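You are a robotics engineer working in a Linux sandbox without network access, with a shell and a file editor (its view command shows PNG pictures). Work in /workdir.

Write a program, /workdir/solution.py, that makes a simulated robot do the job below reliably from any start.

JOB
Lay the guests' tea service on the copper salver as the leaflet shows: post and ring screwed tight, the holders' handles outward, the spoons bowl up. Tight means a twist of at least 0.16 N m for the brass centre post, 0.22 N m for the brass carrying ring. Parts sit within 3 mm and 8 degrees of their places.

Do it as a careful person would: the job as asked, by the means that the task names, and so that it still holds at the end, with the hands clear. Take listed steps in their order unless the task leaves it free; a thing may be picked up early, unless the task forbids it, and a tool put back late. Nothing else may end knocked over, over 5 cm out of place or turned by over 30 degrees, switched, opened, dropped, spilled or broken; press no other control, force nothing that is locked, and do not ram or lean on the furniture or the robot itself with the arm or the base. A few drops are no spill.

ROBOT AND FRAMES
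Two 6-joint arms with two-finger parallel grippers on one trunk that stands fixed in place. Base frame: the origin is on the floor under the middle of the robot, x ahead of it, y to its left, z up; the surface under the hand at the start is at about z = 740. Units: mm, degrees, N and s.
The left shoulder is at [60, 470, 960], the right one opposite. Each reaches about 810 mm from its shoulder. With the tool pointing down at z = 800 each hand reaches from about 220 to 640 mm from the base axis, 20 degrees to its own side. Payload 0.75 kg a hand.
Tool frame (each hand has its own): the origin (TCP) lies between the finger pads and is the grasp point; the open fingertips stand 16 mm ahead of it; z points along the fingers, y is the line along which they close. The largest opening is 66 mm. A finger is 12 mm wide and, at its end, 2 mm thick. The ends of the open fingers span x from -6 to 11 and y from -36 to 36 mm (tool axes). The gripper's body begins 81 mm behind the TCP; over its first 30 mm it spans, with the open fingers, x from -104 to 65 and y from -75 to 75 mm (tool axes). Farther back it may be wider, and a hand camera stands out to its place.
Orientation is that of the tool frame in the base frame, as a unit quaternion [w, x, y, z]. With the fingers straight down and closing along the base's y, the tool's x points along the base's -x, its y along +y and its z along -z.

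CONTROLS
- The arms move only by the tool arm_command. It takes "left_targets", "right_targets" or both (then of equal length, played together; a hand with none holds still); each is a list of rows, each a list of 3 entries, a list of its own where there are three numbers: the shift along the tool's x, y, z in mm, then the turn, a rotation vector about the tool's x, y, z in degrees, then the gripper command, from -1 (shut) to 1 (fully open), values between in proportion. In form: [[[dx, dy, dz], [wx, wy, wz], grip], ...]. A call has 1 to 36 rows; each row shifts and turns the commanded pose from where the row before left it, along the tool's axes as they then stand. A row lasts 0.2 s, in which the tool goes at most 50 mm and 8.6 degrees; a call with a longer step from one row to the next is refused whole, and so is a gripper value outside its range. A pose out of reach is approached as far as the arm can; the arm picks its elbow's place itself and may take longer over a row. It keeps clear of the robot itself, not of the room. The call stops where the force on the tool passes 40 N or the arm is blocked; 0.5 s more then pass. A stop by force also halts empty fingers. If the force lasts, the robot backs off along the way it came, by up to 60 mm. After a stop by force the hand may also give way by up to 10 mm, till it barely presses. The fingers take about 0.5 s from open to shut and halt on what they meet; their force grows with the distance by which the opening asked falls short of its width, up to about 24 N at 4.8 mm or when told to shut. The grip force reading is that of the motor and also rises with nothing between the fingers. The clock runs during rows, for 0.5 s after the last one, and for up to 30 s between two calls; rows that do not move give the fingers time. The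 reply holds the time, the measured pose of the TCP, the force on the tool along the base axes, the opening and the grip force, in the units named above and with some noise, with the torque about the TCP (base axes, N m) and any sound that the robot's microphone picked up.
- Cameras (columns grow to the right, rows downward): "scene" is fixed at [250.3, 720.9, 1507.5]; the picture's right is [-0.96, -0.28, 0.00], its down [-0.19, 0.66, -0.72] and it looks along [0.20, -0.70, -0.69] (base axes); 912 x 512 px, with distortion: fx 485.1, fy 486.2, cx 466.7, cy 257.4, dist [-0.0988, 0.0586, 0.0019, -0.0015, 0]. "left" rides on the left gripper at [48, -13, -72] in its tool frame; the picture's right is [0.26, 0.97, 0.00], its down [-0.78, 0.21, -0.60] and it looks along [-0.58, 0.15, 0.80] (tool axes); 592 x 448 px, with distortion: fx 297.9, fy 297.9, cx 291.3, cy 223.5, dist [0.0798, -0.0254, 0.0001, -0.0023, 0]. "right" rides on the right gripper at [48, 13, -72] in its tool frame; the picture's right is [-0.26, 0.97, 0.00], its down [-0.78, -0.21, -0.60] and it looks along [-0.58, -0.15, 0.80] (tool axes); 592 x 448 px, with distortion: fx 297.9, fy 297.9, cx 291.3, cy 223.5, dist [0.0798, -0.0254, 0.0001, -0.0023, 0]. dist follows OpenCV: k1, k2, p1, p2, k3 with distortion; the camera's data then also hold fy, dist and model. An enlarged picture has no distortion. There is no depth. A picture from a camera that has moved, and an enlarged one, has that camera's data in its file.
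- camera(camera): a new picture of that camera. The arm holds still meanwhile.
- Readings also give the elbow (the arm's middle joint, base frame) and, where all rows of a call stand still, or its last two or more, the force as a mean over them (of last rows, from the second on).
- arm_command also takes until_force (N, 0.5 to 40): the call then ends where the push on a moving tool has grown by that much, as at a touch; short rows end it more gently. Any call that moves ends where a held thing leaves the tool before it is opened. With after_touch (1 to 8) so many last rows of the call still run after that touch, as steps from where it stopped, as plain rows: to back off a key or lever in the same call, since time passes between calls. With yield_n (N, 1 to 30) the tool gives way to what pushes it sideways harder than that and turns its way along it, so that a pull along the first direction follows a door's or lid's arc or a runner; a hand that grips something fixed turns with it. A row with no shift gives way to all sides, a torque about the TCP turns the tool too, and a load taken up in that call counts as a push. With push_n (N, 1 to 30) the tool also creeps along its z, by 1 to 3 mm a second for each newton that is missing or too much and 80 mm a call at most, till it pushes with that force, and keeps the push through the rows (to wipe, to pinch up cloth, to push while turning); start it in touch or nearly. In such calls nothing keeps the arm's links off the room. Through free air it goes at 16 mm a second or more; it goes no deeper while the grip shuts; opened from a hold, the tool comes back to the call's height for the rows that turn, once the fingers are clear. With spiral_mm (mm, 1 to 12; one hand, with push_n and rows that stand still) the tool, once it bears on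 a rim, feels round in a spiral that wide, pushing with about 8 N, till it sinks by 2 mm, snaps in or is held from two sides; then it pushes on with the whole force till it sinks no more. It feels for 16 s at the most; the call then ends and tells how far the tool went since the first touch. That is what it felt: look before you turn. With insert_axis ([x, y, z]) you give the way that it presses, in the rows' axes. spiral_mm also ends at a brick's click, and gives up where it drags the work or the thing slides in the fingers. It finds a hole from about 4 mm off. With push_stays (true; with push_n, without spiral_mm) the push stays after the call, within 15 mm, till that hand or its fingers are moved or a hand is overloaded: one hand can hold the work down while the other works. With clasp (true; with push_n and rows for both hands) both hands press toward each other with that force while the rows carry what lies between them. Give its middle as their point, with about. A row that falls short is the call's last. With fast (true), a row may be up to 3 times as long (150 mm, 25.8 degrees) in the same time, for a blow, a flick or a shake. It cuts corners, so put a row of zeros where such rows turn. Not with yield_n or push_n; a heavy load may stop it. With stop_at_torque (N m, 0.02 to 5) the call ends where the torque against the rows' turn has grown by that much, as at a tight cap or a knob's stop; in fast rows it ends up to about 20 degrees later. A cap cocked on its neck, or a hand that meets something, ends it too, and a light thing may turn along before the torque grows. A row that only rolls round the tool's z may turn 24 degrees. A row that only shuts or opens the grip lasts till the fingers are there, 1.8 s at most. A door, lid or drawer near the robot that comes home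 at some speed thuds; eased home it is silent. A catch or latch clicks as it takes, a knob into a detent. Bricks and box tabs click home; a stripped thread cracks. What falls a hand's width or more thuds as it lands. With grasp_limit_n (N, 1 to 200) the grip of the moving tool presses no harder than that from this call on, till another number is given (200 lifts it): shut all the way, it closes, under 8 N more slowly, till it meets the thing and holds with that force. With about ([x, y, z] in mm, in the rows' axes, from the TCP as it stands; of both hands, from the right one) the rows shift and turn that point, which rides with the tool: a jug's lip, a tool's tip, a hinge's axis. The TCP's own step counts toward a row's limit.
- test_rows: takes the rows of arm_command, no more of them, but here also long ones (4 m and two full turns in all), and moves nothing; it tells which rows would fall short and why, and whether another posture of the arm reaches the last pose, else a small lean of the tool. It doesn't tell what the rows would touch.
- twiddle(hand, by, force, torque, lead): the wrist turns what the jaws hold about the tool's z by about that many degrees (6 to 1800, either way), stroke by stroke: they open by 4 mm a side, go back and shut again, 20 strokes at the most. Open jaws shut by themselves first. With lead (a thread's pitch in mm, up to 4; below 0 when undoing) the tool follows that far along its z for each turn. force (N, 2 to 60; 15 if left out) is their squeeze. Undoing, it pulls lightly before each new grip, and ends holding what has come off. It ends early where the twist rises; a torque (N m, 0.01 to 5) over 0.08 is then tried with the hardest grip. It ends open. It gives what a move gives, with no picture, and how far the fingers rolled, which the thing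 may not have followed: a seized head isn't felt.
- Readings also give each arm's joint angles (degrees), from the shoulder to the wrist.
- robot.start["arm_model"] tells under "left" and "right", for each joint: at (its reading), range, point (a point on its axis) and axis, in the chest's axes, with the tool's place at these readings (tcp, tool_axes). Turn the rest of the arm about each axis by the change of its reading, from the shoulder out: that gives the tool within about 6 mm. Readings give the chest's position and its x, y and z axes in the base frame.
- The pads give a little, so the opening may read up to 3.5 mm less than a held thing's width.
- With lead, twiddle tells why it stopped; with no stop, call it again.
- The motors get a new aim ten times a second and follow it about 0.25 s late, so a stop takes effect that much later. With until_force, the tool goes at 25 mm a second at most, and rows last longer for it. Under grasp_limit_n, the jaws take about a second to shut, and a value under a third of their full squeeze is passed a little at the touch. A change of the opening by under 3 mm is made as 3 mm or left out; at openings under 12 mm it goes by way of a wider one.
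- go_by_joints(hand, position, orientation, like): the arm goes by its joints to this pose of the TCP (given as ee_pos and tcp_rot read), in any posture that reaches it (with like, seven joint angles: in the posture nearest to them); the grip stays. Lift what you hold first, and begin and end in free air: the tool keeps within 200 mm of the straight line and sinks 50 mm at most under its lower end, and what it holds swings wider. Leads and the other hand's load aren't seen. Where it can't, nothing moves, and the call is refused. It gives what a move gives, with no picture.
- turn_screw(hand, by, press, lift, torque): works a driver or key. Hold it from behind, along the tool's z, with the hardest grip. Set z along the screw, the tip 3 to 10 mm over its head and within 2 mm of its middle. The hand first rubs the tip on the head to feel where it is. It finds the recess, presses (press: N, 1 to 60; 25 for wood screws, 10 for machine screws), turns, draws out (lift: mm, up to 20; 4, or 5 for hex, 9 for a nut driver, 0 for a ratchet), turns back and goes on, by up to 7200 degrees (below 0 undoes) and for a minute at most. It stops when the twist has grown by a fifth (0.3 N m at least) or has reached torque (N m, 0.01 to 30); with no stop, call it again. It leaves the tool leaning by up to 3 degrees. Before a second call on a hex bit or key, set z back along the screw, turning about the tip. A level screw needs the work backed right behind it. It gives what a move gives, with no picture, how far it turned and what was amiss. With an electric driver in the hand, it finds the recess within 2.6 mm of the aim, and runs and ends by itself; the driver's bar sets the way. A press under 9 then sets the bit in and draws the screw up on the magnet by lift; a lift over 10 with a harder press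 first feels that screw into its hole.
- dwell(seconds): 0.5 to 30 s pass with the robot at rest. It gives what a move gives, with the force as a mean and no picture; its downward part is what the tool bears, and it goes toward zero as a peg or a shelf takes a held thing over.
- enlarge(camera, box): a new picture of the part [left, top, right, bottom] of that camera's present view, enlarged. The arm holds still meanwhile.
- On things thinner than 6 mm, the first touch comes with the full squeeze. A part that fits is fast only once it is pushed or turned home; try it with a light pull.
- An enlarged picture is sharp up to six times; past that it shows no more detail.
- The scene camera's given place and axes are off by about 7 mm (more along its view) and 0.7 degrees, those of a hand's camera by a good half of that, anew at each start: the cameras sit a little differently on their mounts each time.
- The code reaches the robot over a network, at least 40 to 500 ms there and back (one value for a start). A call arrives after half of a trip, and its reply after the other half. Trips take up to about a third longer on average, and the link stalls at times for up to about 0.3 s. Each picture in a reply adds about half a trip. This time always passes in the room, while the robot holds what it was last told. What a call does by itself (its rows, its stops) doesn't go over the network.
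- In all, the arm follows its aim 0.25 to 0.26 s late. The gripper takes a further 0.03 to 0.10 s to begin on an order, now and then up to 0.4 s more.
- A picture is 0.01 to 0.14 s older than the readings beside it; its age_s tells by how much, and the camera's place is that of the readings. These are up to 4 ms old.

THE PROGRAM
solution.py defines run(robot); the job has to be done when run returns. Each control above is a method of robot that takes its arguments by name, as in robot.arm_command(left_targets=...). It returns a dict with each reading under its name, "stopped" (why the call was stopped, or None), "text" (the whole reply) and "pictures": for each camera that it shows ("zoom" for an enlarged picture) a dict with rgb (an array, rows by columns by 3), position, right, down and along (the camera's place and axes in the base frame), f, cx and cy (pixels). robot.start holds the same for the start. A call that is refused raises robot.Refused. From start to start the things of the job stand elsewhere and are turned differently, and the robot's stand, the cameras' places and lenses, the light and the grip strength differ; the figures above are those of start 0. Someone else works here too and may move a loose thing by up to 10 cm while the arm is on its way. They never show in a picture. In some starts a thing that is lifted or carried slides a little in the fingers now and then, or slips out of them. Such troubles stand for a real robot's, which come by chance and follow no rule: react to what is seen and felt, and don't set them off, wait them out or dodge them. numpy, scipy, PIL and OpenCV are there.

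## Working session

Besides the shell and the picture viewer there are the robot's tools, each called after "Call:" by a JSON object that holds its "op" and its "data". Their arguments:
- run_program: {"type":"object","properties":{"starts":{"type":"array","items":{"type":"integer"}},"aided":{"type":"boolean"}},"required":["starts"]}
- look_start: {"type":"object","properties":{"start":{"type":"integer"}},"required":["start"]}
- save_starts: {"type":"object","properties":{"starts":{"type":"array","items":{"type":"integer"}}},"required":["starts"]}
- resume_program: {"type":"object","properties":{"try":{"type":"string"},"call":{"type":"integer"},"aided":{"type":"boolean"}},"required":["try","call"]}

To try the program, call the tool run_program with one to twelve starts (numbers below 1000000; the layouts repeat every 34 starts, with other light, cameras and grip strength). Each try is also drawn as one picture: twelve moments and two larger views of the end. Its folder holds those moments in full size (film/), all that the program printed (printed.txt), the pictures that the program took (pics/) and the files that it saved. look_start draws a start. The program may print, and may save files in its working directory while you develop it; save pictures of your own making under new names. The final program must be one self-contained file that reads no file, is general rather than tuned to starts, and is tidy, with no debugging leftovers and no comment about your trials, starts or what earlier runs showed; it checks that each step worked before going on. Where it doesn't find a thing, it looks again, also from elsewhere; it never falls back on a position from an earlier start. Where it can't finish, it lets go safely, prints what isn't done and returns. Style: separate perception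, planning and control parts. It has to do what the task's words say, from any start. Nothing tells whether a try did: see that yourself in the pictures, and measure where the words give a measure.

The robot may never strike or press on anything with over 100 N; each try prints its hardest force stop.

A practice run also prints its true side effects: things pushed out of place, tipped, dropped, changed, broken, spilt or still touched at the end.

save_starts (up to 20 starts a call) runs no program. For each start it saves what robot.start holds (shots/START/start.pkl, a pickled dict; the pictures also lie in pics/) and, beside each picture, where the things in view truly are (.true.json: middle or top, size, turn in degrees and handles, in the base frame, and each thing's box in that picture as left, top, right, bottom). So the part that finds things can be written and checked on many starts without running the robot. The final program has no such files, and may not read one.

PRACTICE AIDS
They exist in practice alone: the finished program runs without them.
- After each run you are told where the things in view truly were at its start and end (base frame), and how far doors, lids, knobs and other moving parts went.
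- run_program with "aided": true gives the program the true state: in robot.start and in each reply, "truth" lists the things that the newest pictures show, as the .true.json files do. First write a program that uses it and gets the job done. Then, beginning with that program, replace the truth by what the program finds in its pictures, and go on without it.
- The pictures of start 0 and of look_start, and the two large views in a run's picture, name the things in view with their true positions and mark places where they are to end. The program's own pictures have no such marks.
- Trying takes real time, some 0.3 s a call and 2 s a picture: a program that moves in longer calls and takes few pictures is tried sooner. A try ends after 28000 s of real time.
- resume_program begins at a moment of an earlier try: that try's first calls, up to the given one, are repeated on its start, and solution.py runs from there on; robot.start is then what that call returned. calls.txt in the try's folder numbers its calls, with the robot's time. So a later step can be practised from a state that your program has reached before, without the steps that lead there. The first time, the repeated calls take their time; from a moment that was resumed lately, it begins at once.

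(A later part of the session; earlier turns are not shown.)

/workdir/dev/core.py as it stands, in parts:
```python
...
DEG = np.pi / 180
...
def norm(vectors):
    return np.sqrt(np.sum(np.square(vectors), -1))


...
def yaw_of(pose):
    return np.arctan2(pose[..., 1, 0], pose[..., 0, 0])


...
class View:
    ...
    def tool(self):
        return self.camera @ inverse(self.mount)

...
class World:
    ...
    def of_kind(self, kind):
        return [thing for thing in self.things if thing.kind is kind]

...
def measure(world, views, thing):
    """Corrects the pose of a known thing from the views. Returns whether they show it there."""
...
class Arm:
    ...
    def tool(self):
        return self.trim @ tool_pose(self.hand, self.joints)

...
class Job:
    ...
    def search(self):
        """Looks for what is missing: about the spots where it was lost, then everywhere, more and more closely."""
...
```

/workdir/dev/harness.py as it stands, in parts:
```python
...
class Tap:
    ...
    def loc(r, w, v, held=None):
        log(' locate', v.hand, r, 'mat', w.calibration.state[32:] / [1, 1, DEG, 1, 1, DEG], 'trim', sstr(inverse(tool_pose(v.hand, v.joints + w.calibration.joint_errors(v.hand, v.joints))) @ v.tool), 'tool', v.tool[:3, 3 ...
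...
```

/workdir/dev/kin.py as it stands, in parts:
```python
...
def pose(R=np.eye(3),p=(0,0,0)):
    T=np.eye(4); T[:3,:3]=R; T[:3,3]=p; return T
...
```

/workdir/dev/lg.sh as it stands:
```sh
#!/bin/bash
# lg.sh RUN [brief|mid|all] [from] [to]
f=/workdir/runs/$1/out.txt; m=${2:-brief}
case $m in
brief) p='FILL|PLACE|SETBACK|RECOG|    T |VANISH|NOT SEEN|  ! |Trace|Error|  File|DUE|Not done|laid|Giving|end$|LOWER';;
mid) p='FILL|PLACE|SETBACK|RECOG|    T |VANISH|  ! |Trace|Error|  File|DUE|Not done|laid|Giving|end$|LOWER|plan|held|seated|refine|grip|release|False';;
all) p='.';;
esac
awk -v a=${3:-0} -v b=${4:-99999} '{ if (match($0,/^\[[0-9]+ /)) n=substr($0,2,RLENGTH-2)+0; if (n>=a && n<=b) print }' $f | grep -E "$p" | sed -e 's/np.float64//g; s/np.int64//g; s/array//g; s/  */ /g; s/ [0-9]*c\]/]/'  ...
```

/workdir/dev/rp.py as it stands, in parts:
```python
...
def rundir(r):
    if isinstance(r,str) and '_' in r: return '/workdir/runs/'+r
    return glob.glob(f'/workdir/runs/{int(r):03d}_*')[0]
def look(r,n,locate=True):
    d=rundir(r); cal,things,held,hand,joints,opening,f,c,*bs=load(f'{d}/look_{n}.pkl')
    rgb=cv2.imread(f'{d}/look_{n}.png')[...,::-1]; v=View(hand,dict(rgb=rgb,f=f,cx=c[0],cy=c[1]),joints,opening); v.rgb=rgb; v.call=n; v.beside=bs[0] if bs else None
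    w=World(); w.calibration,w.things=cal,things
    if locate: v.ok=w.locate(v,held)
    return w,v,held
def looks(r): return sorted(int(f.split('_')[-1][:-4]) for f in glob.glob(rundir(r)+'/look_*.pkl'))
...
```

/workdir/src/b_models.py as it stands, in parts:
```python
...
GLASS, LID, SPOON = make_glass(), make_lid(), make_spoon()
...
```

Call:
{"op": "run_program", "data": {"starts": [40,41,42,43,44,45]}}

```text
start 40: the program ran to its end; ended at 2570 s after 1209 calls; force stops 0; side effects: service lid is still touched; picture: runs/032_start40/film.png
truly, at the start (base frame, mm): copper service salver middle [485.0, 120.0, 774.0], turned -90.0 degrees; copper sugar dish middle [383.0, -85.0, 769.0], turned -90.0 degrees; copper glass holder middle [366.0, 327.0, 774.0], turned 90.0 degrees; blue-rimmed tea glass middle [360.0, 426.0, 795.0], turned -143.0 degrees; copper glass lid middle [320.0, -226.0, 766.0], turned 83.0 degrees; guest spoon middle [627.0, -15.0, 804.0], turned -90.0 degrees; copper glass holder middle [452.0, 327.0, 774.0], turned 90.0 degrees; blue-rimmed tea glass middle [452.0, 435.0, 795.0], turned -90.0 degrees; copper glass lid middle [430.0, -253.0, 766.0], turned 65.0 degrees; guest spoon middle [627.0, -57.0, 804.0], turned -90.0 degrees; copper glass holder middle [538.0, 327.0, 774.0], turned 90.0 degrees; blue-rimmed tea glass middle [538.0, 435.0, 795.0], turned -90.0 degrees; copper glass lid middle [590.0, -271.0, 758.0], turned 89.0 degrees; guest spoon middle [627.0, -99.0, 804.0], turned -90.0 degrees; copper glass holder middle [624.0, 327.0, 774.0], turned 90.0 degrees; blue-rimmed tea glass middle [624.0, 435.0, 795.0], turned -90.0 degrees
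truly, at the end (base frame, mm): copper service salver middle [488.0, 120.0, 774.0], turned -91.0 degrees; copper sugar dish middle [489.0, 120.0, 861.0], turned 172.0 degrees; copper glass holder middle [489.0, 28.0, 778.0], turned -86.0 degrees; blue-rimmed tea glass middle [488.0, 41.0, 811.0], turned 42.0 degrees; copper glass lid middle [488.0, 41.0, 866.0], turned -26.0 degrees; guest spoon middle [627.0, -15.0, 804.0], turned -90.0 degrees; copper glass holder middle [489.0, 212.0, 778.0], turned 88.0 degrees; blue-rimmed tea glass middle [489.0, 199.0, 811.0], turned 138.0 degrees; copper glass lid middle [490.0, 200.0, 866.0], turned -2.0 degrees; guest spoon middle [627.0, -57.0, 804.0], turned -90.0 degrees; copper glass holder middle [397.0, 119.0, 778.0], turned -180.0 degrees; blue-rimmed tea glass middle [409.0, 119.0, 811.0], turned 60.0 degrees; copper glass lid middle [568.0, 117.0, 866.0], turned 38.0 degrees; guest spoon middle [627.0, -99.0, 804.0], turned -90.0 degrees; copper glass holder middle [579.0, 119.0, 778.0], turned 0.0 degrees; blue-rimmed tea glass middle [568.0, 118.0, 811.0], turned -37.0 degrees

start 41: the program ran to its end; ended at 2246 s after 1139 calls; force stops 0; side effects: none; picture: runs/032_start41/film.png
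truly, at the start (base frame, mm): copper service salver middle [435.0, 120.0, 774.0], turned -90.0 degrees; copper sugar dish middle [294.0, -64.0, 769.0], turned -89.0 degrees; copper glass holder middle [256.0, 302.0, 763.0], turned -173.0 degrees; blue-rimmed tea glass middle [319.0, 504.0, 783.0], turned -40.0 degrees; copper glass lid middle [274.0, -212.0, 767.0], turned 48.0 degrees; guest spoon middle [577.0, -15.0, 804.0], turned -90.0 degrees; copper glass holder middle [402.0, 327.0, 774.0], turned 90.0 degrees; blue-rimmed tea glass middle [402.0, 435.0, 795.0], turned -90.0 degrees; copper glass lid middle [489.0, -289.0, 758.0], turned 16.0 degrees; guest spoon middle [577.0, -57.0, 804.0], turned -90.0 degrees; copper glass holder middle [488.0, 327.0, 774.0], turned 90.0 degrees; blue-rimmed tea glass middle [488.0, 435.0, 795.0], turned -90.0 degrees; copper glass lid middle [403.0, -218.0, 770.0], turned -96.0 degrees; guest spoon middle [577.0, -99.0, 804.0], turned -90.0 degrees; copper glass holder middle [574.0, 327.0, 774.0], turned 90.0 degrees; blue-rimmed tea glass middle [574.0, 435.0, 795.0], turned -90.0 degrees
truly, at the end (base frame, mm): copper service salver middle [438.0, 117.0, 774.0], turned -91.0 degrees; copper sugar dish middle [439.0, 117.0, 861.0], turned 9.0 degrees; copper glass holder middle [346.0, 118.0, 778.0], turned -176.0 degrees; blue-rimmed tea glass middle [440.0, 197.0, 811.0], turned 135.0 degrees; copper glass lid middle [516.0, 116.0, 866.0], turned -62.0 degrees; guest spoon middle [505.0, 183.0, 808.0], turned -119.0 degrees; copper glass holder middle [529.0, 116.0, 778.0], turned -1.0 degrees; blue-rimmed tea glass middle [517.0, 116.0, 811.0], turned 60.0 degrees; guest spoon middle [376.0, 184.0, 808.0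], turned -95.0 degrees; copper glass holder middle [437.0, 26.0, 778.0], turned -92.0 degrees; blue-rimmed tea glass middle [357.0, 117.0, 811.0], turned -109.0 degrees; copper glass lid middle [441.0, 197.0, 866.0], turned 164.0 degrees; guest spoon middle [504.0, 50.0, 808.0], turned -91.0 degrees; copper glass holder middle [440.0, 209.0, 778.0], turned 86.0 degrees; blue-rimmed tea glass middle [437.0, 37.0, 811.0], turned -25.0 degrees; copper glass lid middle [357.0, 117.0, 866.0], turned -114.0 degrees

start 42: the program ran to its end; ended at 2160 s after 1271 calls; force stops 0; side effects: none; picture: runs/032_start42/film.png
truly, at the start (base frame, mm): copper service salver middle [485.0, 120.0, 774.0], turned -90.0 degrees; copper sugar dish middle [383.0, -85.0, 769.0], turned -90.0 degrees; copper glass holder middle [366.0, 327.0, 774.0], turned 90.0 degrees; blue-rimmed tea glass middle [367.0, 475.0, 795.0], turned -31.0 degrees; copper glass lid middle [315.0, -183.0, 765.0], turned 78.0 degrees; guest spoon middle [627.0, -15.0, 804.0], turned -90.0 degrees; copper glass holder middle [452.0, 327.0, 774.0], turned 90.0 degrees; blue-rimmed tea glass middle [452.0, 435.0, 795.0], turned -90.0 degrees; copper glass lid middle [399.0, -205.0, 770.0], turned 93.0 degrees; guest spoon middle [627.0, -57.0, 804.0], turned -90.0 degrees; copper glass holder middle [538.0, 327.0, 774.0], turned 90.0 degrees; blue-rimmed tea glass middle [538.0, 435.0, 795.0], turned -90.0 degrees; copper glass lid middle [579.0, -286.0, 758.0], turned -42.0 degrees; guest spoon middle [627.0, -99.0, 804.0], turned -90.0 degrees; copper glass holder middle [624.0, 327.0, 774.0], turned 90.0 degrees; blue-rimmed tea glass middle [624.0, 435.0, 795.0], turned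 -90.0 degrees
truly, at the end (base frame, mm): copper service salver middle [487.0, 118.0, 774.0], turned -91.0 degrees; copper sugar dish middle [488.0, 118.0, 861.0], turned 162.0 degrees; copper glass holder middle [486.0, 26.0, 778.0], turned -92.0 degrees; blue-rimmed tea glass middle [569.0, 117.0, 811.0], turned 138.0 degrees; copper glass lid middle [568.0, 117.0, 866.0], turned 91.0 degrees; guest spoon middle [557.0, 183.0, 808.0], turned -104.0 degrees; copper glass holder middle [395.0, 119.0, 778.0], turned 180.0 degrees; blue-rimmed tea glass middle [486.0, 39.0, 811.0], turned -107.0 degrees; copper glass lid middle [487.0, 39.0, 866.0], turned -120.0 degrees; guest spoon middle [623.0, -58.0, 804.0], turned -98.0 degrees; copper glass holder middle [488.0, 211.0, 778.0], turned 88.0 degrees; blue-rimmed tea glass middle [488.0, 199.0, 811.0], turned -28.0 degrees; copper glass lid middle [488.0, 198.0, 866.0], turned 94.0 degrees; guest spoon middle [422.0, 185.0, 808.0], turned -98.0 degrees; copper glass holder middle [580.0, 116.0, 778.0], turned -5.0 degrees; blue-rimmed tea glass middle [407.0, 119.0, 811.0], turned -136.0 degrees

start 43: the program ran to its end; ended at 2020 s after 1223 calls; force stops 0; side effects: none; picture: runs/032_start43/film.png
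truly, at the start (base frame, mm): copper service salver middle [485.0, 120.0, 774.0], turned -90.0 degrees; copper sugar dish middle [324.0, -70.0, 766.0], turned 149.0 degrees; copper glass holder middle [366.0, 327.0, 774.0], turned 90.0 degrees; blue-rimmed tea glass middle [366.0, 435.0, 795.0], turned -90.0 degrees; copper glass lid middle [353.0, -198.0, 770.0], turned -24.0 degrees; guest spoon middle [627.0, -15.0, 804.0], turned -90.0 degrees; copper glass holder middle [452.0, 327.0, 774.0], turned 90.0 degrees; blue-rimmed tea glass middle [452.0, 435.0, 795.0], turned -90.0 degrees; copper glass lid middle [452.0, -198.0, 770.0], turned -90.0 degrees; guest spoon middle [627.0, -57.0, 804.0], turned -90.0 degrees; copper glass holder middle [538.0, 327.0, 774.0], turned 90.0 degrees; blue-rimmed tea glass middle [538.0, 435.0, 795.0], turned -90.0 degrees; copper glass lid middle [525.0, -273.0, 758.0], turned -5.0 degrees; guest spoon middle [627.0, -99.0, 804.0], turned -90.0 degrees; copper glass holder middle [624.0, 327.0, 774.0], turned 90.0 degrees; blue-rimmed tea glass middle [624.0, 435.0, 795.0], turned -90.0 degrees
truly, at the end (base frame, mm): copper service salver middle [458.0, 132.0, 774.0], turned -87.0 degrees; copper sugar dish middle [459.0, 132.0, 861.0], turned 68.0 degrees; copper glass holder middle [367.0, 128.0, 778.0], turned -176.0 degrees; blue-rimmed tea glass middle [462.0, 53.0, 811.0], turned -123.0 degrees; copper glass lid middle [539.0, 136.0, 866.0], turned -77.0 degrees; guest spoon middle [519.0, 202.0, 808.0], turned -100.0 degrees; copper glass holder middle [463.0, 41.0, 778.0], turned -86.0 degrees; blue-rimmed tea glass middle [455.0, 212.0, 811.0], turned -27.0 degrees; copper glass lid middle [463.0, 53.0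, 866.0], turned -50.0 degrees; guest spoon middle [369.0, 10.0, 754.0], turned 25.0 degrees; copper glass holder middle [454.0, 224.0, 778.0], turned 92.0 degrees; blue-rimmed tea glass middle [378.0, 128.0, 811.0], turned -166.0 degrees; copper glass lid middle [454.0, 212.0, 866.0], turned -167.0 degrees; guest spoon middle [389.0, 195.0, 808.0], turned 79.0 degrees; copper glass holder middle [550.0, 137.0, 778.0], turned 2.0 degrees; blue-rimmed tea glass middle [538.0, 136.0, 811.0], turned -130.0 degrees

start 44: the program ran to its end; ended at 1978 s after 1166 calls; force stops 0; side effects: none; picture: runs/032_start44/film.png
truly, at the start (base frame, mm): copper service salver middle [485.0, 70.0, 774.0], turned -90.0 degrees; copper sugar dish middle [383.0, -135.0, 769.0], turned -90.0 degrees; copper glass holder middle [366.0, 277.0, 774.0], turned 90.0 degrees; blue-rimmed tea glass middle [346.0, 512.0, 765.0], turned 174.0 degrees; copper glass lid middle [366.0, -248.0, 770.0], turned -90.0 degrees; guest spoon middle [627.0, -65.0, 804.0], turned -90.0 degrees; copper glass holder middle [452.0, 277.0, 774.0], turned 90.0 degrees; blue-rimmed tea glass middle [452.0, 385.0, 795.0], turned -90.0 degrees; copper glass lid middle [452.0, -248.0, 770.0], turned -90.0 degrees; guest spoon middle [627.0, -107.0, 804.0], turned -90.0 degrees; copper glass holder middle [538.0, 277.0, 774.0], turned 90.0 degrees; blue-rimmed tea glass middle [538.0, 385.0, 795.0], turned -90.0 degrees; copper glass lid middle [538.0, -248.0, 770.0], turned -90.0 degrees; guest spoon middle [627.0, -149.0, 804.0], turned -90.0 degrees; copper glass holder middle [624.0, 277.0, 774.0], turned 90.0 degrees; blue-rimmed tea glass middle [624.0, 385.0, 795.0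], turned -90.0 degrees
truly, at the end (base frame, mm): copper service salver middle [465.0, 91.0, 774.0], turned -88.0 degrees; copper sugar dish middle [464.0, 91.0, 861.0], turned -3.0 degrees; copper glass holder middle [373.0, 87.0, 778.0], turned -177.0 degrees; blue-rimmed tea glass middle [462.0, 171.0, 811.0], turned -107.0 degrees; copper glass lid middle [385.0, 87.0, 866.0], turned 108.0 degrees; guest spoon middle [528.0, 160.0, 808.0], turned 71.0 degrees; copper glass holder middle [469.0, 0.0, 778.0], turned -83.0 degrees; blue-rimmed tea glass middle [468.0, 11.0, 811.0], turned -2.0 degrees; copper glass lid middle [543.0, 94.0, 866.0], turned -143.0 degrees; guest spoon middle [396.0, 155.0, 808.0], turned 97.0 degrees; copper glass holder middle [461.0, 182.0, 778.0], turned 92.0 degrees; blue-rimmed tea glass middle [543.0, 94.0, 811.0], turned -162.0 degrees; copper glass lid middle [462.0, 171.0, 866.0], turned 107.0 degrees; guest spoon middle [537.0, 27.0, 808.0], turned -89.0 degrees; copper glass holder middle [555.0, 94.0, 778.0], turned 0.0 degrees; blue-rimmed tea glass middle [385.0, 86.0, 811.0], turned -138.0 degrees

start 45: the program ran to its end; ended at 50 s after 23 calls; force stops 0; side effects: none; picture: runs/032_start45/film.png
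truly, at the start (base frame, mm): copper service salver middle [485.0, 170.0, 774.0], turned -90.0 degrees; copper sugar dish middle [353.0, -24.0, 769.0], turned 88.0 degrees; copper glass holder middle [366.0, 377.0, 774.0], turned 90.0 degrees; blue-rimmed tea glass middle [343.0, 612.0, 765.0], turned 175.0 degrees; copper glass lid middle [360.0, -129.0, 770.0], turned -178.0 degrees; guest spoon middle [627.0, 35.0, 804.0], turned -90.0 degrees; copper glass holder middle [452.0, 377.0, 774.0], turned 90.0 degrees; blue-rimmed tea glass middle [452.0, 485.0, 795.0], turned -90.0 degrees; copper glass lid middle [448.0, -106.0, 770.0], turned -1.0 degrees; guest spoon middle [627.0, -7.0, 804.0], turned -90.0 degrees; copper glass holder middle [538.0, 377.0, 774.0], turned 90.0 degrees; blue-rimmed tea glass middle [538.0, 485.0, 795.0], turned -90.0 degrees; copper glass lid middle [618.0, -246.0, 758.0], turned -111.0 degrees; guest spoon middle [627.0, -49.0, 804.0], turned -90.0 degrees; copper glass holder middle [624.0, 377.0, 774.0], turned 90.0 degrees; blue-rimmed tea glass middle [624.0, 485.0, 795.0], turned -90.0 degrees
truly, at the end (base frame, mm): copper service salver middle [485.0, 170.0, 774.0], turned -90.0 degrees; copper sugar dish middle [353.0, -24.0, 769.0], turned 88.0 degrees; copper glass holder middle [366.0, 377.0, 774.0], turned 90.0 degrees; blue-rimmed tea glass middle [343.0, 612.0, 765.0], turned 175.0 degrees; copper glass lid middle [360.0, -129.0, 770.0], turned -178.0 degrees; guest spoon middle [627.0, 35.0, 804.0], turned -90.0 degrees; copper glass holder middle [452.0, 377.0, 774.0], turned 90.0 degrees; blue-rimmed tea glass middle [452.0, 485.0, 795.0], turned -90.0 degrees; copper glass lid middle [448.0, -106.0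, 770.0], turned -1.0 degrees; guest spoon middle [627.0, -7.0, 804.0], turned -90.0 degrees; copper glass holder middle [538.0, 377.0, 774.0], turned 90.0 degrees; blue-rimmed tea glass middle [538.0, 485.0, 795.0], turned -90.0 degrees; guest spoon middle [627.0, -49.0, 804.0], turned -90.0 degrees; copper glass holder middle [624.0, 377.0, 774.0], turned 90.0 degrees; blue-rimmed tea glass middle [624.0, 485.0, 795.0], turned -90.0 degrees; copper glass lid middle [458.0, -244.0, 758.0], turned -54.0 degrees
```

```bash
cd /workdir; for s in 40 41 42 43 44 45; do echo "== $s"; dev/lg.sh 032_start$s brief | grep -E "SETBACK|Not done|laid|Giving|Trace|Error|  ! |VANISH" | cut -c1-120 | head -30; done
```

```text
== 40
[428 1020s] SETBACK there is no ring to be had
[428 1020s] SETBACK there is no ring to be had
[428 1020s] SETBACK there is no ring to be had
[432 1063s] SETBACK there is no ring to be had
[459 1147s] SETBACK the ring isn't where it was
[470 1183s] SETBACK the ring isn't where it was
[849 1854s] SETBACK the glass doesn't sit in its place
[888 1933s] SETBACK the glass doesn't sit in its place
[1028 2194s] SETBACK the right arm was stopped: stopped in row 5 (right hand): the held thing left the tool; the command
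[1209 2569s] SETBACK the salver isn't where it was
Traceback (most recent call last):
ValueError: zero-size to reduction operation minimum which has no identity
== 41
[225 408s] SETBACK the left arm was stopped: stopped in row 6 (left hand): the held thing left the tool; the commanded p
[885 1717s] SETBACK the spoon doesn't come up
[945 1839s] SETBACK the spoon doesn't come up
[964 1873s] SETBACK the spoon doesn't come up
[991 1925s] SETBACK the right arm finds no free way
The service is laid.
== 42
[567 837s] SETBACK the holder isn't where it was
[931 1475s] SETBACK the spoon doesn't come up
[937 1480s] SETBACK the spoon isn't where it was
[965 1562s] SETBACK the spoon isn't where it was
[986 1603s] SETBACK the spoon doesn't come up
[1112 1824s] SETBACK the spoon isn't where it was
[1128 1859s] SETBACK the spoon isn't where it was
The service is laid.
== 43
[496 713s] SETBACK the holder doesn't sit in its place
[856 1335s] SETBACK the spoon doesn't come up
[921 1449s] SETBACK the spoon doesn't come up
[997 1580s] SETBACK the spoon isn't between the fingers
[1020 1630s] SETBACK the fingers didn't close on the spoon
[1037 1660s] SETBACK the fingers didn't close on the spoon
[1043 1676s] SETBACK the spoon isn't where it was
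[1062 1719s] SETBACK the fingers didn't close on the spoon
[1084 1756s] SETBACK the fingers didn't close on the spoon
[1169 1913s] SETBACK the spoon isn't where it was
[1198 1972s] SETBACK the left arm finds no free way
[1220 2002s] SETBACK there is no spoon to be had
[1220 2002s] SETBACK there is no spoon to be had
[1220 2002s] SETBACK there is no spoon to be had
[1220 2002s] SETBACK there is no spoon to be had
[1220 2002s] SETBACK there is no spoon to be had
[1220 2002s] SETBACK there is no spoon to be had
[1220 2002s] SETBACK there is no spoon to be had
[1220 2002s] SETBACK there is no spoon to be had
Not done: 1 x spoon
== 44
[253 459s] SETBACK the salver isn't where it was
[792 1292s] SETBACK the right arm was stopped: stopped in row 11 (right hand): the held thing left the tool; the command
[1103 1849s] SETBACK the spoon doesn't come up
The service is laid.
== 45
[19 37s] SETBACK the salver isn't where it was
Giving up: the salver isn't where it was.
Not done: 1 x post, 1 x dish, 1 x ring, 4 x holder, 4 x glass, 4 x lid, 4 x spoon
```

View /workdir/runs/032_start44/film.png

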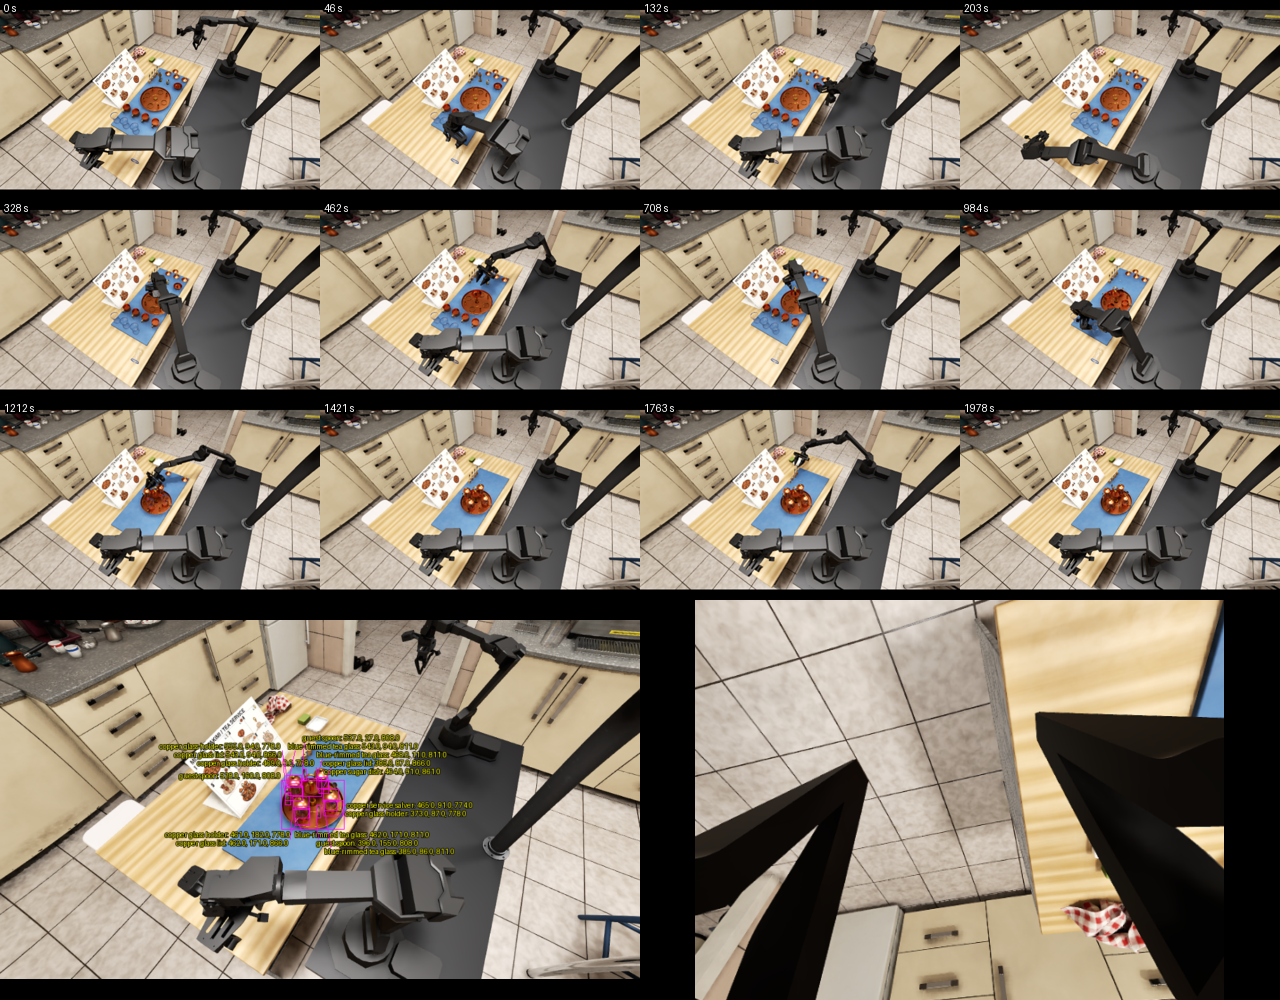

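```bash
cd /workdir; W=200 dev/lg.sh 032_start41 all 872 890; W=200 dev/lg.sh 032_start44 all 1090 1125
```

```text
[872 1695s] slide 70.0 err [ 0.18 -0.38 1.38] [ 0.04 -0.06 0.16] F [0.2, -0.6, 0.3]
[873 1697s] slide 70.0 err [-1.56 -1.12 1.01] [ 0.11 -0.13 -0.15] F [0.3, -0.5, -0.1]
[874 1697s] locate left True mat [437.17 122.2 0.32 4.22 -2.28 -0.62] trim [-0.16 -0.44 -0.3 0.19 -0.08 0.03] tool [561. -1. 865.]
[874 1697s] seated spoon [583.2 -13. 751.6] t6.8 y92 moved [-0.4 -0.1 -0. ] sup 0.67 [[67.0, 97.0]]
[875 1699s] settle 1 err [-0.35 0.24 0.47]
[876 1703s] slide 22.0 err [0.09 0.99 0.35] [-0.03 0.06 0.16] F [2.7, -3.9, 0.6]
[883 1714s] settle 7 err [-0.32 0.01 -0.55]
[884 1715s] grip 0 gap 4.0 22.7
[885 1717s] slide 70.0 err [ -0.63 1.94 -12.57] [-0.01 0.43 -0.3 ] F [15.5, -13.0, -5.9]
[885 1717s] SETBACK the spoon doesn't come up
Setback: the spoon doesn't come up.
[886 1718s] slide 22.0 err [0.19 0.16 0.75] [-0.03 -0. -0.17] F [4.9, -4.9, -0.9]
[888 1721s] grip 31.8 gap 32.0 0.0
[889 1724s] slide 70.0 err [ 0.5 0.1 -1.06] [ 0.07 -0.03 0.02] F [3.6, -3.6, -1.5]
[890 1725s] grip 40 gap 39.9 0.1
[1093 1836s] locate right True mat [486.36 65.76 -0.19 -19.48 21.33 2.8 ] trim [ 0.14 0.68 -0.11 -0.05 -0.01 -0.03] tool [ 618. -221. 881.]
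[1093 1836s] seated spoon [ 631.1 -196.1 752.1] t6.0 y89 moved [-0.6 -0.1 0.1] sup 0.53 [[51.0, 92.0]]
[1093 1836s] grip ((54), 'w', (4.8), ([ 621.42, -200.67, 845.31]), ([ 0.09, 0.49, -0.87]))
[1094 1838s] slide 70.0 err [-0.83 0.97 2.69] [-0.08 0.07 -0.36] F [-5.9, -2.0, -1.2]
[1095 1839s] slide 70.0 err [1.09 0.2 0.38] [-0.22 0.07 -0.34] F [6.7, 1.3, 1.0]
[1096 1839s] locate right True mat [486.35 65.75 -0.19 -19.47 21.33 2.8 ] trim [-0.02 0.73 -0.15 -0.06 -0.04 -0.01] tool [ 620. -211. 865.]
[1096 1839s] seated spoon [ 631. -195.7 752. ] t5.9 y89 moved [-0.2 0.5 -0.1] sup 0.57 [[61.0, 104.0]]
[1096 1839s] settle 0 err [1.29 0.67 0.4 ]
[1097 1842s] slide 22.0 err [0.64 0.09 2.14] [0.01 0.06 0.05] F [2.0, 1.2, -0.4]
[1101 1847s] settle 4 err [-0.01 0.12 0.06]
[1102 1848s] grip 0 gap 3.9 25.0
[1103 1849s] slide 70.0 err [ -2.72 -1.3 -12.77] [ 0.49 -0.48 0.3 ] F [16.0, 5.3, -9.0]
[1103 1849s] SETBACK the spoon doesn't come up
Setback: the spoon doesn't come up.
[1104 1850s] slide 22.0 err [-0.09 -0.14 0.13] [ 0.01 0. -0.05] F [-0.6, 0.0, -0.1]
[1106 1852s] grip 31.8 gap 32.0 0.1
[1107 1853s] slide 70.0 err [-0.41 0.58 0.75] [-0.2 0.27 0.07] F [4.3, 1.8, -0.4]
[1108 1854s] grip 40 gap 39.8 0.0
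[1109 1854s] locate right True mat [486.32 65.73 -0.19 -19.47 21.32 2.8 ] trim [ 0.36 1.64 -0.22 -0.13 0.01 -0.12] tool [ 615. -220. 881.]
[1109 1854s] seated spoon [ 631.9 -194.8 752.1] t8.9 y89 moved [ 4.3 3.4 -0.1] sup 0.54 [[47.0, 83.0]]
[1109 1854s] PLACE spoon None off [-102.8 -212.3 -4.5] tilt 8.9 yaw 41
[1109 1854s] checkpoint 1109
[1109 1854s] FILL spoon 2
[1109 1854s] plan ('spoon', '[ 631.9 -194.8 752.1] t8.9 y89', 'right', (1.8), None)
[1109 1854s] grip ((10), 'w', (4.8), ([ 617.53, -194.01, 847.48]), ([ 0.2 , 0.18, -0.96]))
[1113 1865s] locate right True mat [486.3 65.72 -0.2 -19.47 21.33 2.8 ] trim [-0.76 -0.85 -0.23 0.08 -0.08 0.03] tool [ 610. -201. 885.]
[1113 1865s] seated spoon [ 633.3 -196.1 752.1] t9.5 y89 moved [ 1.4 -1.3 -0. ] sup 0.53 [[47.0, 86.0]]
[1113 1865s] grip ((10), 'w', (4.8), ([ 617.88, -195.03, 847.3 ]), ([ 0.21, 0.18, -0.96]))
[1114 1867s] slide 70.0 err [ 0.23 0.37 -0.65] [ 0.08 -0.06 -0.11] F [4.0, 1.9, 0.3]
[1115 1868s] slide 70.0 err [0.66 0.14 0.96] [ 0.09 -0.13 -0.05] F [4.3, 2.0, -0.7]
[1116 1868s] locate right True mat [486.29 65.7 -0.2 -19.47 21.33 2.8 ] trim [-0.76 -0.8 -0.37 0.08 -0.1 0.06] tool [ 614. -199. 870.]
[1116 1868s] seated spoon [ 633.4 -196.1 752. ] t9.6 y88 moved [ 0.1 -0. -0.1] sup 0.57 [[58.0, 99.0]]
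[1116 1868s] settle 0 err [ 0.6 -0.38 1.17]
[1117 1871s] slide 22.0 err [0.25 0.19 3.4 ] [-0.01 -0.11 -0.14] F [-5.7, -2.9, -0.7]
[1118 1872s] settle 1 err [-0.28 0.02 1.08]
[1119 1874s] grip 0 gap 4.1 25.0
[1120 1875s] slide 70.0 err [-2.18 0.18 -2.41] [-0.49 0.22 -0.04] F [5.6, 1.8, -0.3]
[1121 1876s] slide 70.0 err [-2.56 1.14 -2.75] [-0.6 0.06 -0.14] F [-1.1, -0.9, -0.8]
[1122 1877s] slide 70.0 err [-0.13 0.73 0.81] [-0.1 -0.03 -0.04] F [-0.2, 0.5, -0.6]
[1123 1879s] slide 70.0 err [ 1.38 -0.28 -0.43] [-0.09 -0.18 -0.05] F [7.7, 3.4, -0.3]
[1124 1879s] locate right True mat [486.27 65.69 -0.2 -19.47 21.27 2.81] trim [-0.76 -0.85 -0.35 0.1 -0.08 0.05] tool [ 621. -195. 900.]
[1124 1879s] held spoon change [-0. 0.1 0. 1.5 -0. 2.2] foot [19.2 -1.6 95.7] dfoot [ 0. -1.7 -0. ] [ 637.8 -196.7 804.1] t10.6 y72 sup 0.75 [[88.0, 114.0]] gap 3.9
[1124 1879s] release (2, '[403.5 17.6 756. ] t0.0 y18', ([ 0.16, 0.08, -0.98]))
```

```bash
cd /workdir/dev; cat > t42.py <<'EOF'
from rp import *
import re
for run in sys.argv[1:]:
    L=open(rundir(run)+'/out.txt').read().split('\n'); ls=looks(run)
    for i,l in enumerate(L):
        if re.search(r'grip 0 gap [345]\.',l) and any('seated spoon' in x for x in L[i-8:i]):
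            n=int(l[1:].split()[0]); m=max(x for x in ls if x<n); w,v,h=look(run,m)
            s=[x for x in L[i-8:i] if 'seated spoon' in x][-1]
            th=min(w.of_kind(SPOON),key=lambda t:norm(t.pose[:2,3]-v.tool[:2,3])); measure(w,[v],th)
            y=v.tool[:3,1]*np.sign(v.tool[:3,1]@th.pose[:3,1]); loc=th.pose[:3,:3].T@y
            errs=[re.search(r'err \[(.*?)\]',x).group(1).split() for x in L[i+1:i+5] if 'slide 70' in x]
            print(run[-2:],n,v.hand[0],th.pose[:2,3].round(),'lean',(th.pose[:2,2]/DEG).round(1),'in spoon',(th.pose[2,:2]/DEG).round(1),'yaw',round(yaw_of(th.pose)/DEG),'spin',round(np.arctan2(loc[0],loc[1])/DEG),'rock',round(loc[2]/DEG,1),'z',v.tool[:3,2].round(1),'gap',l.split()[-2],'dz',[round(float(e[2]),1) for e in errs])
EOF
python3 t42.py 032_start41 032_start42 032_start43 032_start44
```

```text
41 884 l [584. -12.] lean [-7.2  0.4] in spoon [-0.6 -7.1] yaw 92 spin -30 rock 0.8 z [ 0.4 -0.5 -0.8] gap 4.0 dz [-12.6]
41 899 l [585. -11.] lean [-7.4 -2.8] in spoon [-1.1 -7.9] yaw 119 spin 2 rock -0.1 z [ 0.4 -0.5 -0.8] gap 4.0 dz [-2.3, 6.4, -0.1, 2.4]
41 944 l [584. -55.] lean [-6.8  1.3] in spoon [-1.5 -6.7] yaw 92 spin -31 rock 0.2 z [ 0.4 -0.6 -0.7] gap 4.0 dz [-12.4]
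41 963 l [583. -54.] lean [-4.2 -2.2] in spoon [-0.5 -4.7] yaw 123 spin 0 rock 0.1 z [ 0.5 -0.6 -0.6] gap 4.0 dz [-11.4]
41 983 l [585. -52.] lean [-6.9 -4.4] in spoon [ 0.7 -8.2] yaw 118 spin -4 rock 0.7 z [ 0.5 -0.6 -0.7] gap 4.0 dz [-1.2, -0.3, -2.3, -0.9]
41 1033 r [583. -95.] lean [-2.8 -4.8] in spoon [ 1.2 -5.4] yaw 137 spin 43 rock -3.3 z [ 0.   0.7 -0.7] gap 4.0 dz [-2.7, -2.9, -2.7, -2.6]
41 1083 r [ 583. -138.] lean [-3.7  0.4] in spoon [-0.3 -3.7] yaw 88 spin -3 rock -3.4 z [ 0.1  0.2 -1. ] gap 3.6 dz [-4.3, -5.8, -2.7, -1.8]
42 875 l [632. -18.] lean [-6.1  1.3] in spoon [-1.5 -6. ] yaw 92 spin -31 rock -0.6 z [ 0.4 -0.6 -0.7] gap 3.2 dz [-0.2, -8.2, 0.7, 0.0]
42 930 r [632. -58.] lean [-6.8 -3.4] in spoon [ 4.3 -6.3] yaw 82 spin 5 rock -0.2 z [ 0.2  0.6 -0.7] gap 3.8 dz [-12.5]
42 985 r [ 632. -101.] lean [-7.2 -1.5] in spoon [ 2.1 -7. ] yaw 85 spin 16 rock 0.6 z [ 0.3  0.5 -0.8] gap 3.8 dz [-12.7]
42 1010 r [ 631. -103.] lean [-7.1  1.8] in spoon [ 1.  -7.2] yaw 68 spin -10 rock 4.0 z [ 0.2  0.6 -0.8] gap 3.8 dz [-6.0, -1.4, -0.5, 1.2]
42 1059 l [424.  49.] lean [-1.3  0.2] in spoon [ 0.1 -1.3] yaw 74 spin 2 rock -0.5 z [ 0. -0. -1.] gap 4.0 dz [-0.4, -0.9, 0.3, 1.8]
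42 1161 r [ 631. -143.] lean [-7.6 -3.8] in spoon [ 5.2 -6.7] yaw 79 spin -3 rock -0.7 z [ 0.2  0.5 -0.9] gap 3.8 dz [0.1, -4.4, -0.4, 1.7]
43 855 l [632. -23.] lean [-6.9  0.2] in spoon [-0.2 -6.9] yaw 90 spin -46 rock 0.9 z [ 0.6 -0.5 -0.6] gap 3.9 dz [-12.8]
43 873 l [631. -22.] lean [-3.5 -3. ] in spoon [-0.5 -4.6] yaw 136 spin -1 rock 0.3 z [ 0.6 -0.5 -0.6] gap 3.9 dz [-1.1, -4.2, 2.7, 2.3]
43 920 r [632. -65.] lean [-7.1 -0.5] in spoon [ 1.3 -7. ] yaw 84 spin 16 rock 0.6 z [ 0.3  0.6 -0.8] gap 3.7 dz [-11.7]
43 945 r [ 630. -107.] lean [-5.8  0.1] in spoon [ 0.1 -5.8] yaw 88 spin 14 rock 3.6 z [ 0.2  0.6 -0.8] gap 3.9 dz [3.2, 1.3, -4.2, 0.3]
43 1097 r [ 631. -106.] lean [-7.1 -1.6] in spoon [ 2.9 -6.7] yaw 80 spin -3 rock -0.4 z [ 0.2  0.5 -0.8] gap 3.9 dz [-0.8, 1.5, -0.0, 5.6]
43 1134 l [397.  58.] lean [-1.7  0.7] in spoon [ 1.2 -1.4] yaw 25 spin 6 rock 0.0 z [ 0.1  0.  -1. ] gap 3.9 dz [-1.4, 0.4, -0.6, -0.3]
43 1189 r [ 628. -149.] lean [ 2.7 -1.3] in spoon [1.7 2.5] yaw 98 spin 31 rock -7.5 z [ 0.2  0.4 -0.9] gap 3.9 dz [-3.6, 0.2, -7.2, 7.0]
44 878 r [631. -69.] lean [-6.1 -0.9] in spoon [ 1.4 -6. ] yaw 85 spin 18 rock -0.5 z [ 0.3  0.5 -0.8] gap 3.9 dz [-4.2, -0.7, 1.4, -3.1]
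44 923 l [404.  17.] lean [1.5 4.3] in spoon [-3.2 -3.3] yaw 25 spin -15 rock -2.3 z [ 0.5  0.3 -0.8] gap 3.7 dz [-1.0, -2.0, 2.7, -1.5]
44 970 r [ 632. -110.] lean [-7.4 -2.7] in spoon [ 3.9 -6.8] yaw 80 spin -3 rock 0.1 z [ 0.2  0.5 -0.8] gap 3.9 dz [-0.8, 0.6, 0.8, -2.6]
44 1018 l [403.  18.] lean [ 0.  -0.1] in spoon [0.1 0.1] yaw 29 spin -11 rock -1.3 z [ 0.3  0.2 -0.9] gap 3.9 dz [-1.4, -1.3, -1.7, -0.6]
44 1061 r [ 631. -195.] lean [-6.   0.3] in spoon [-0.1 -6. ] yaw 88 spin 0 rock 2.2 z [ 0.1  0.8 -0.6] gap 3.9 dz [0.2, 0.5, 1.6, -1.2]
44 1102 r [ 631. -196.] lean [-5.9  0. ] in spoon [ 0.1 -5.9] yaw 89 spin -1 rock -0.4 z [ 0.1  0.5 -0.9] gap 3.9 dz [-12.8]
44 1119 r [ 633. -196.] lean [-9.5 -0.2] in spoon [ 0.4 -9.5] yaw 89 spin 14 rock 0.1 z [ 0.2  0.2 -1. ] gap 4.1 dz [-2.4, -2.8, 0.8, -0.4]
```

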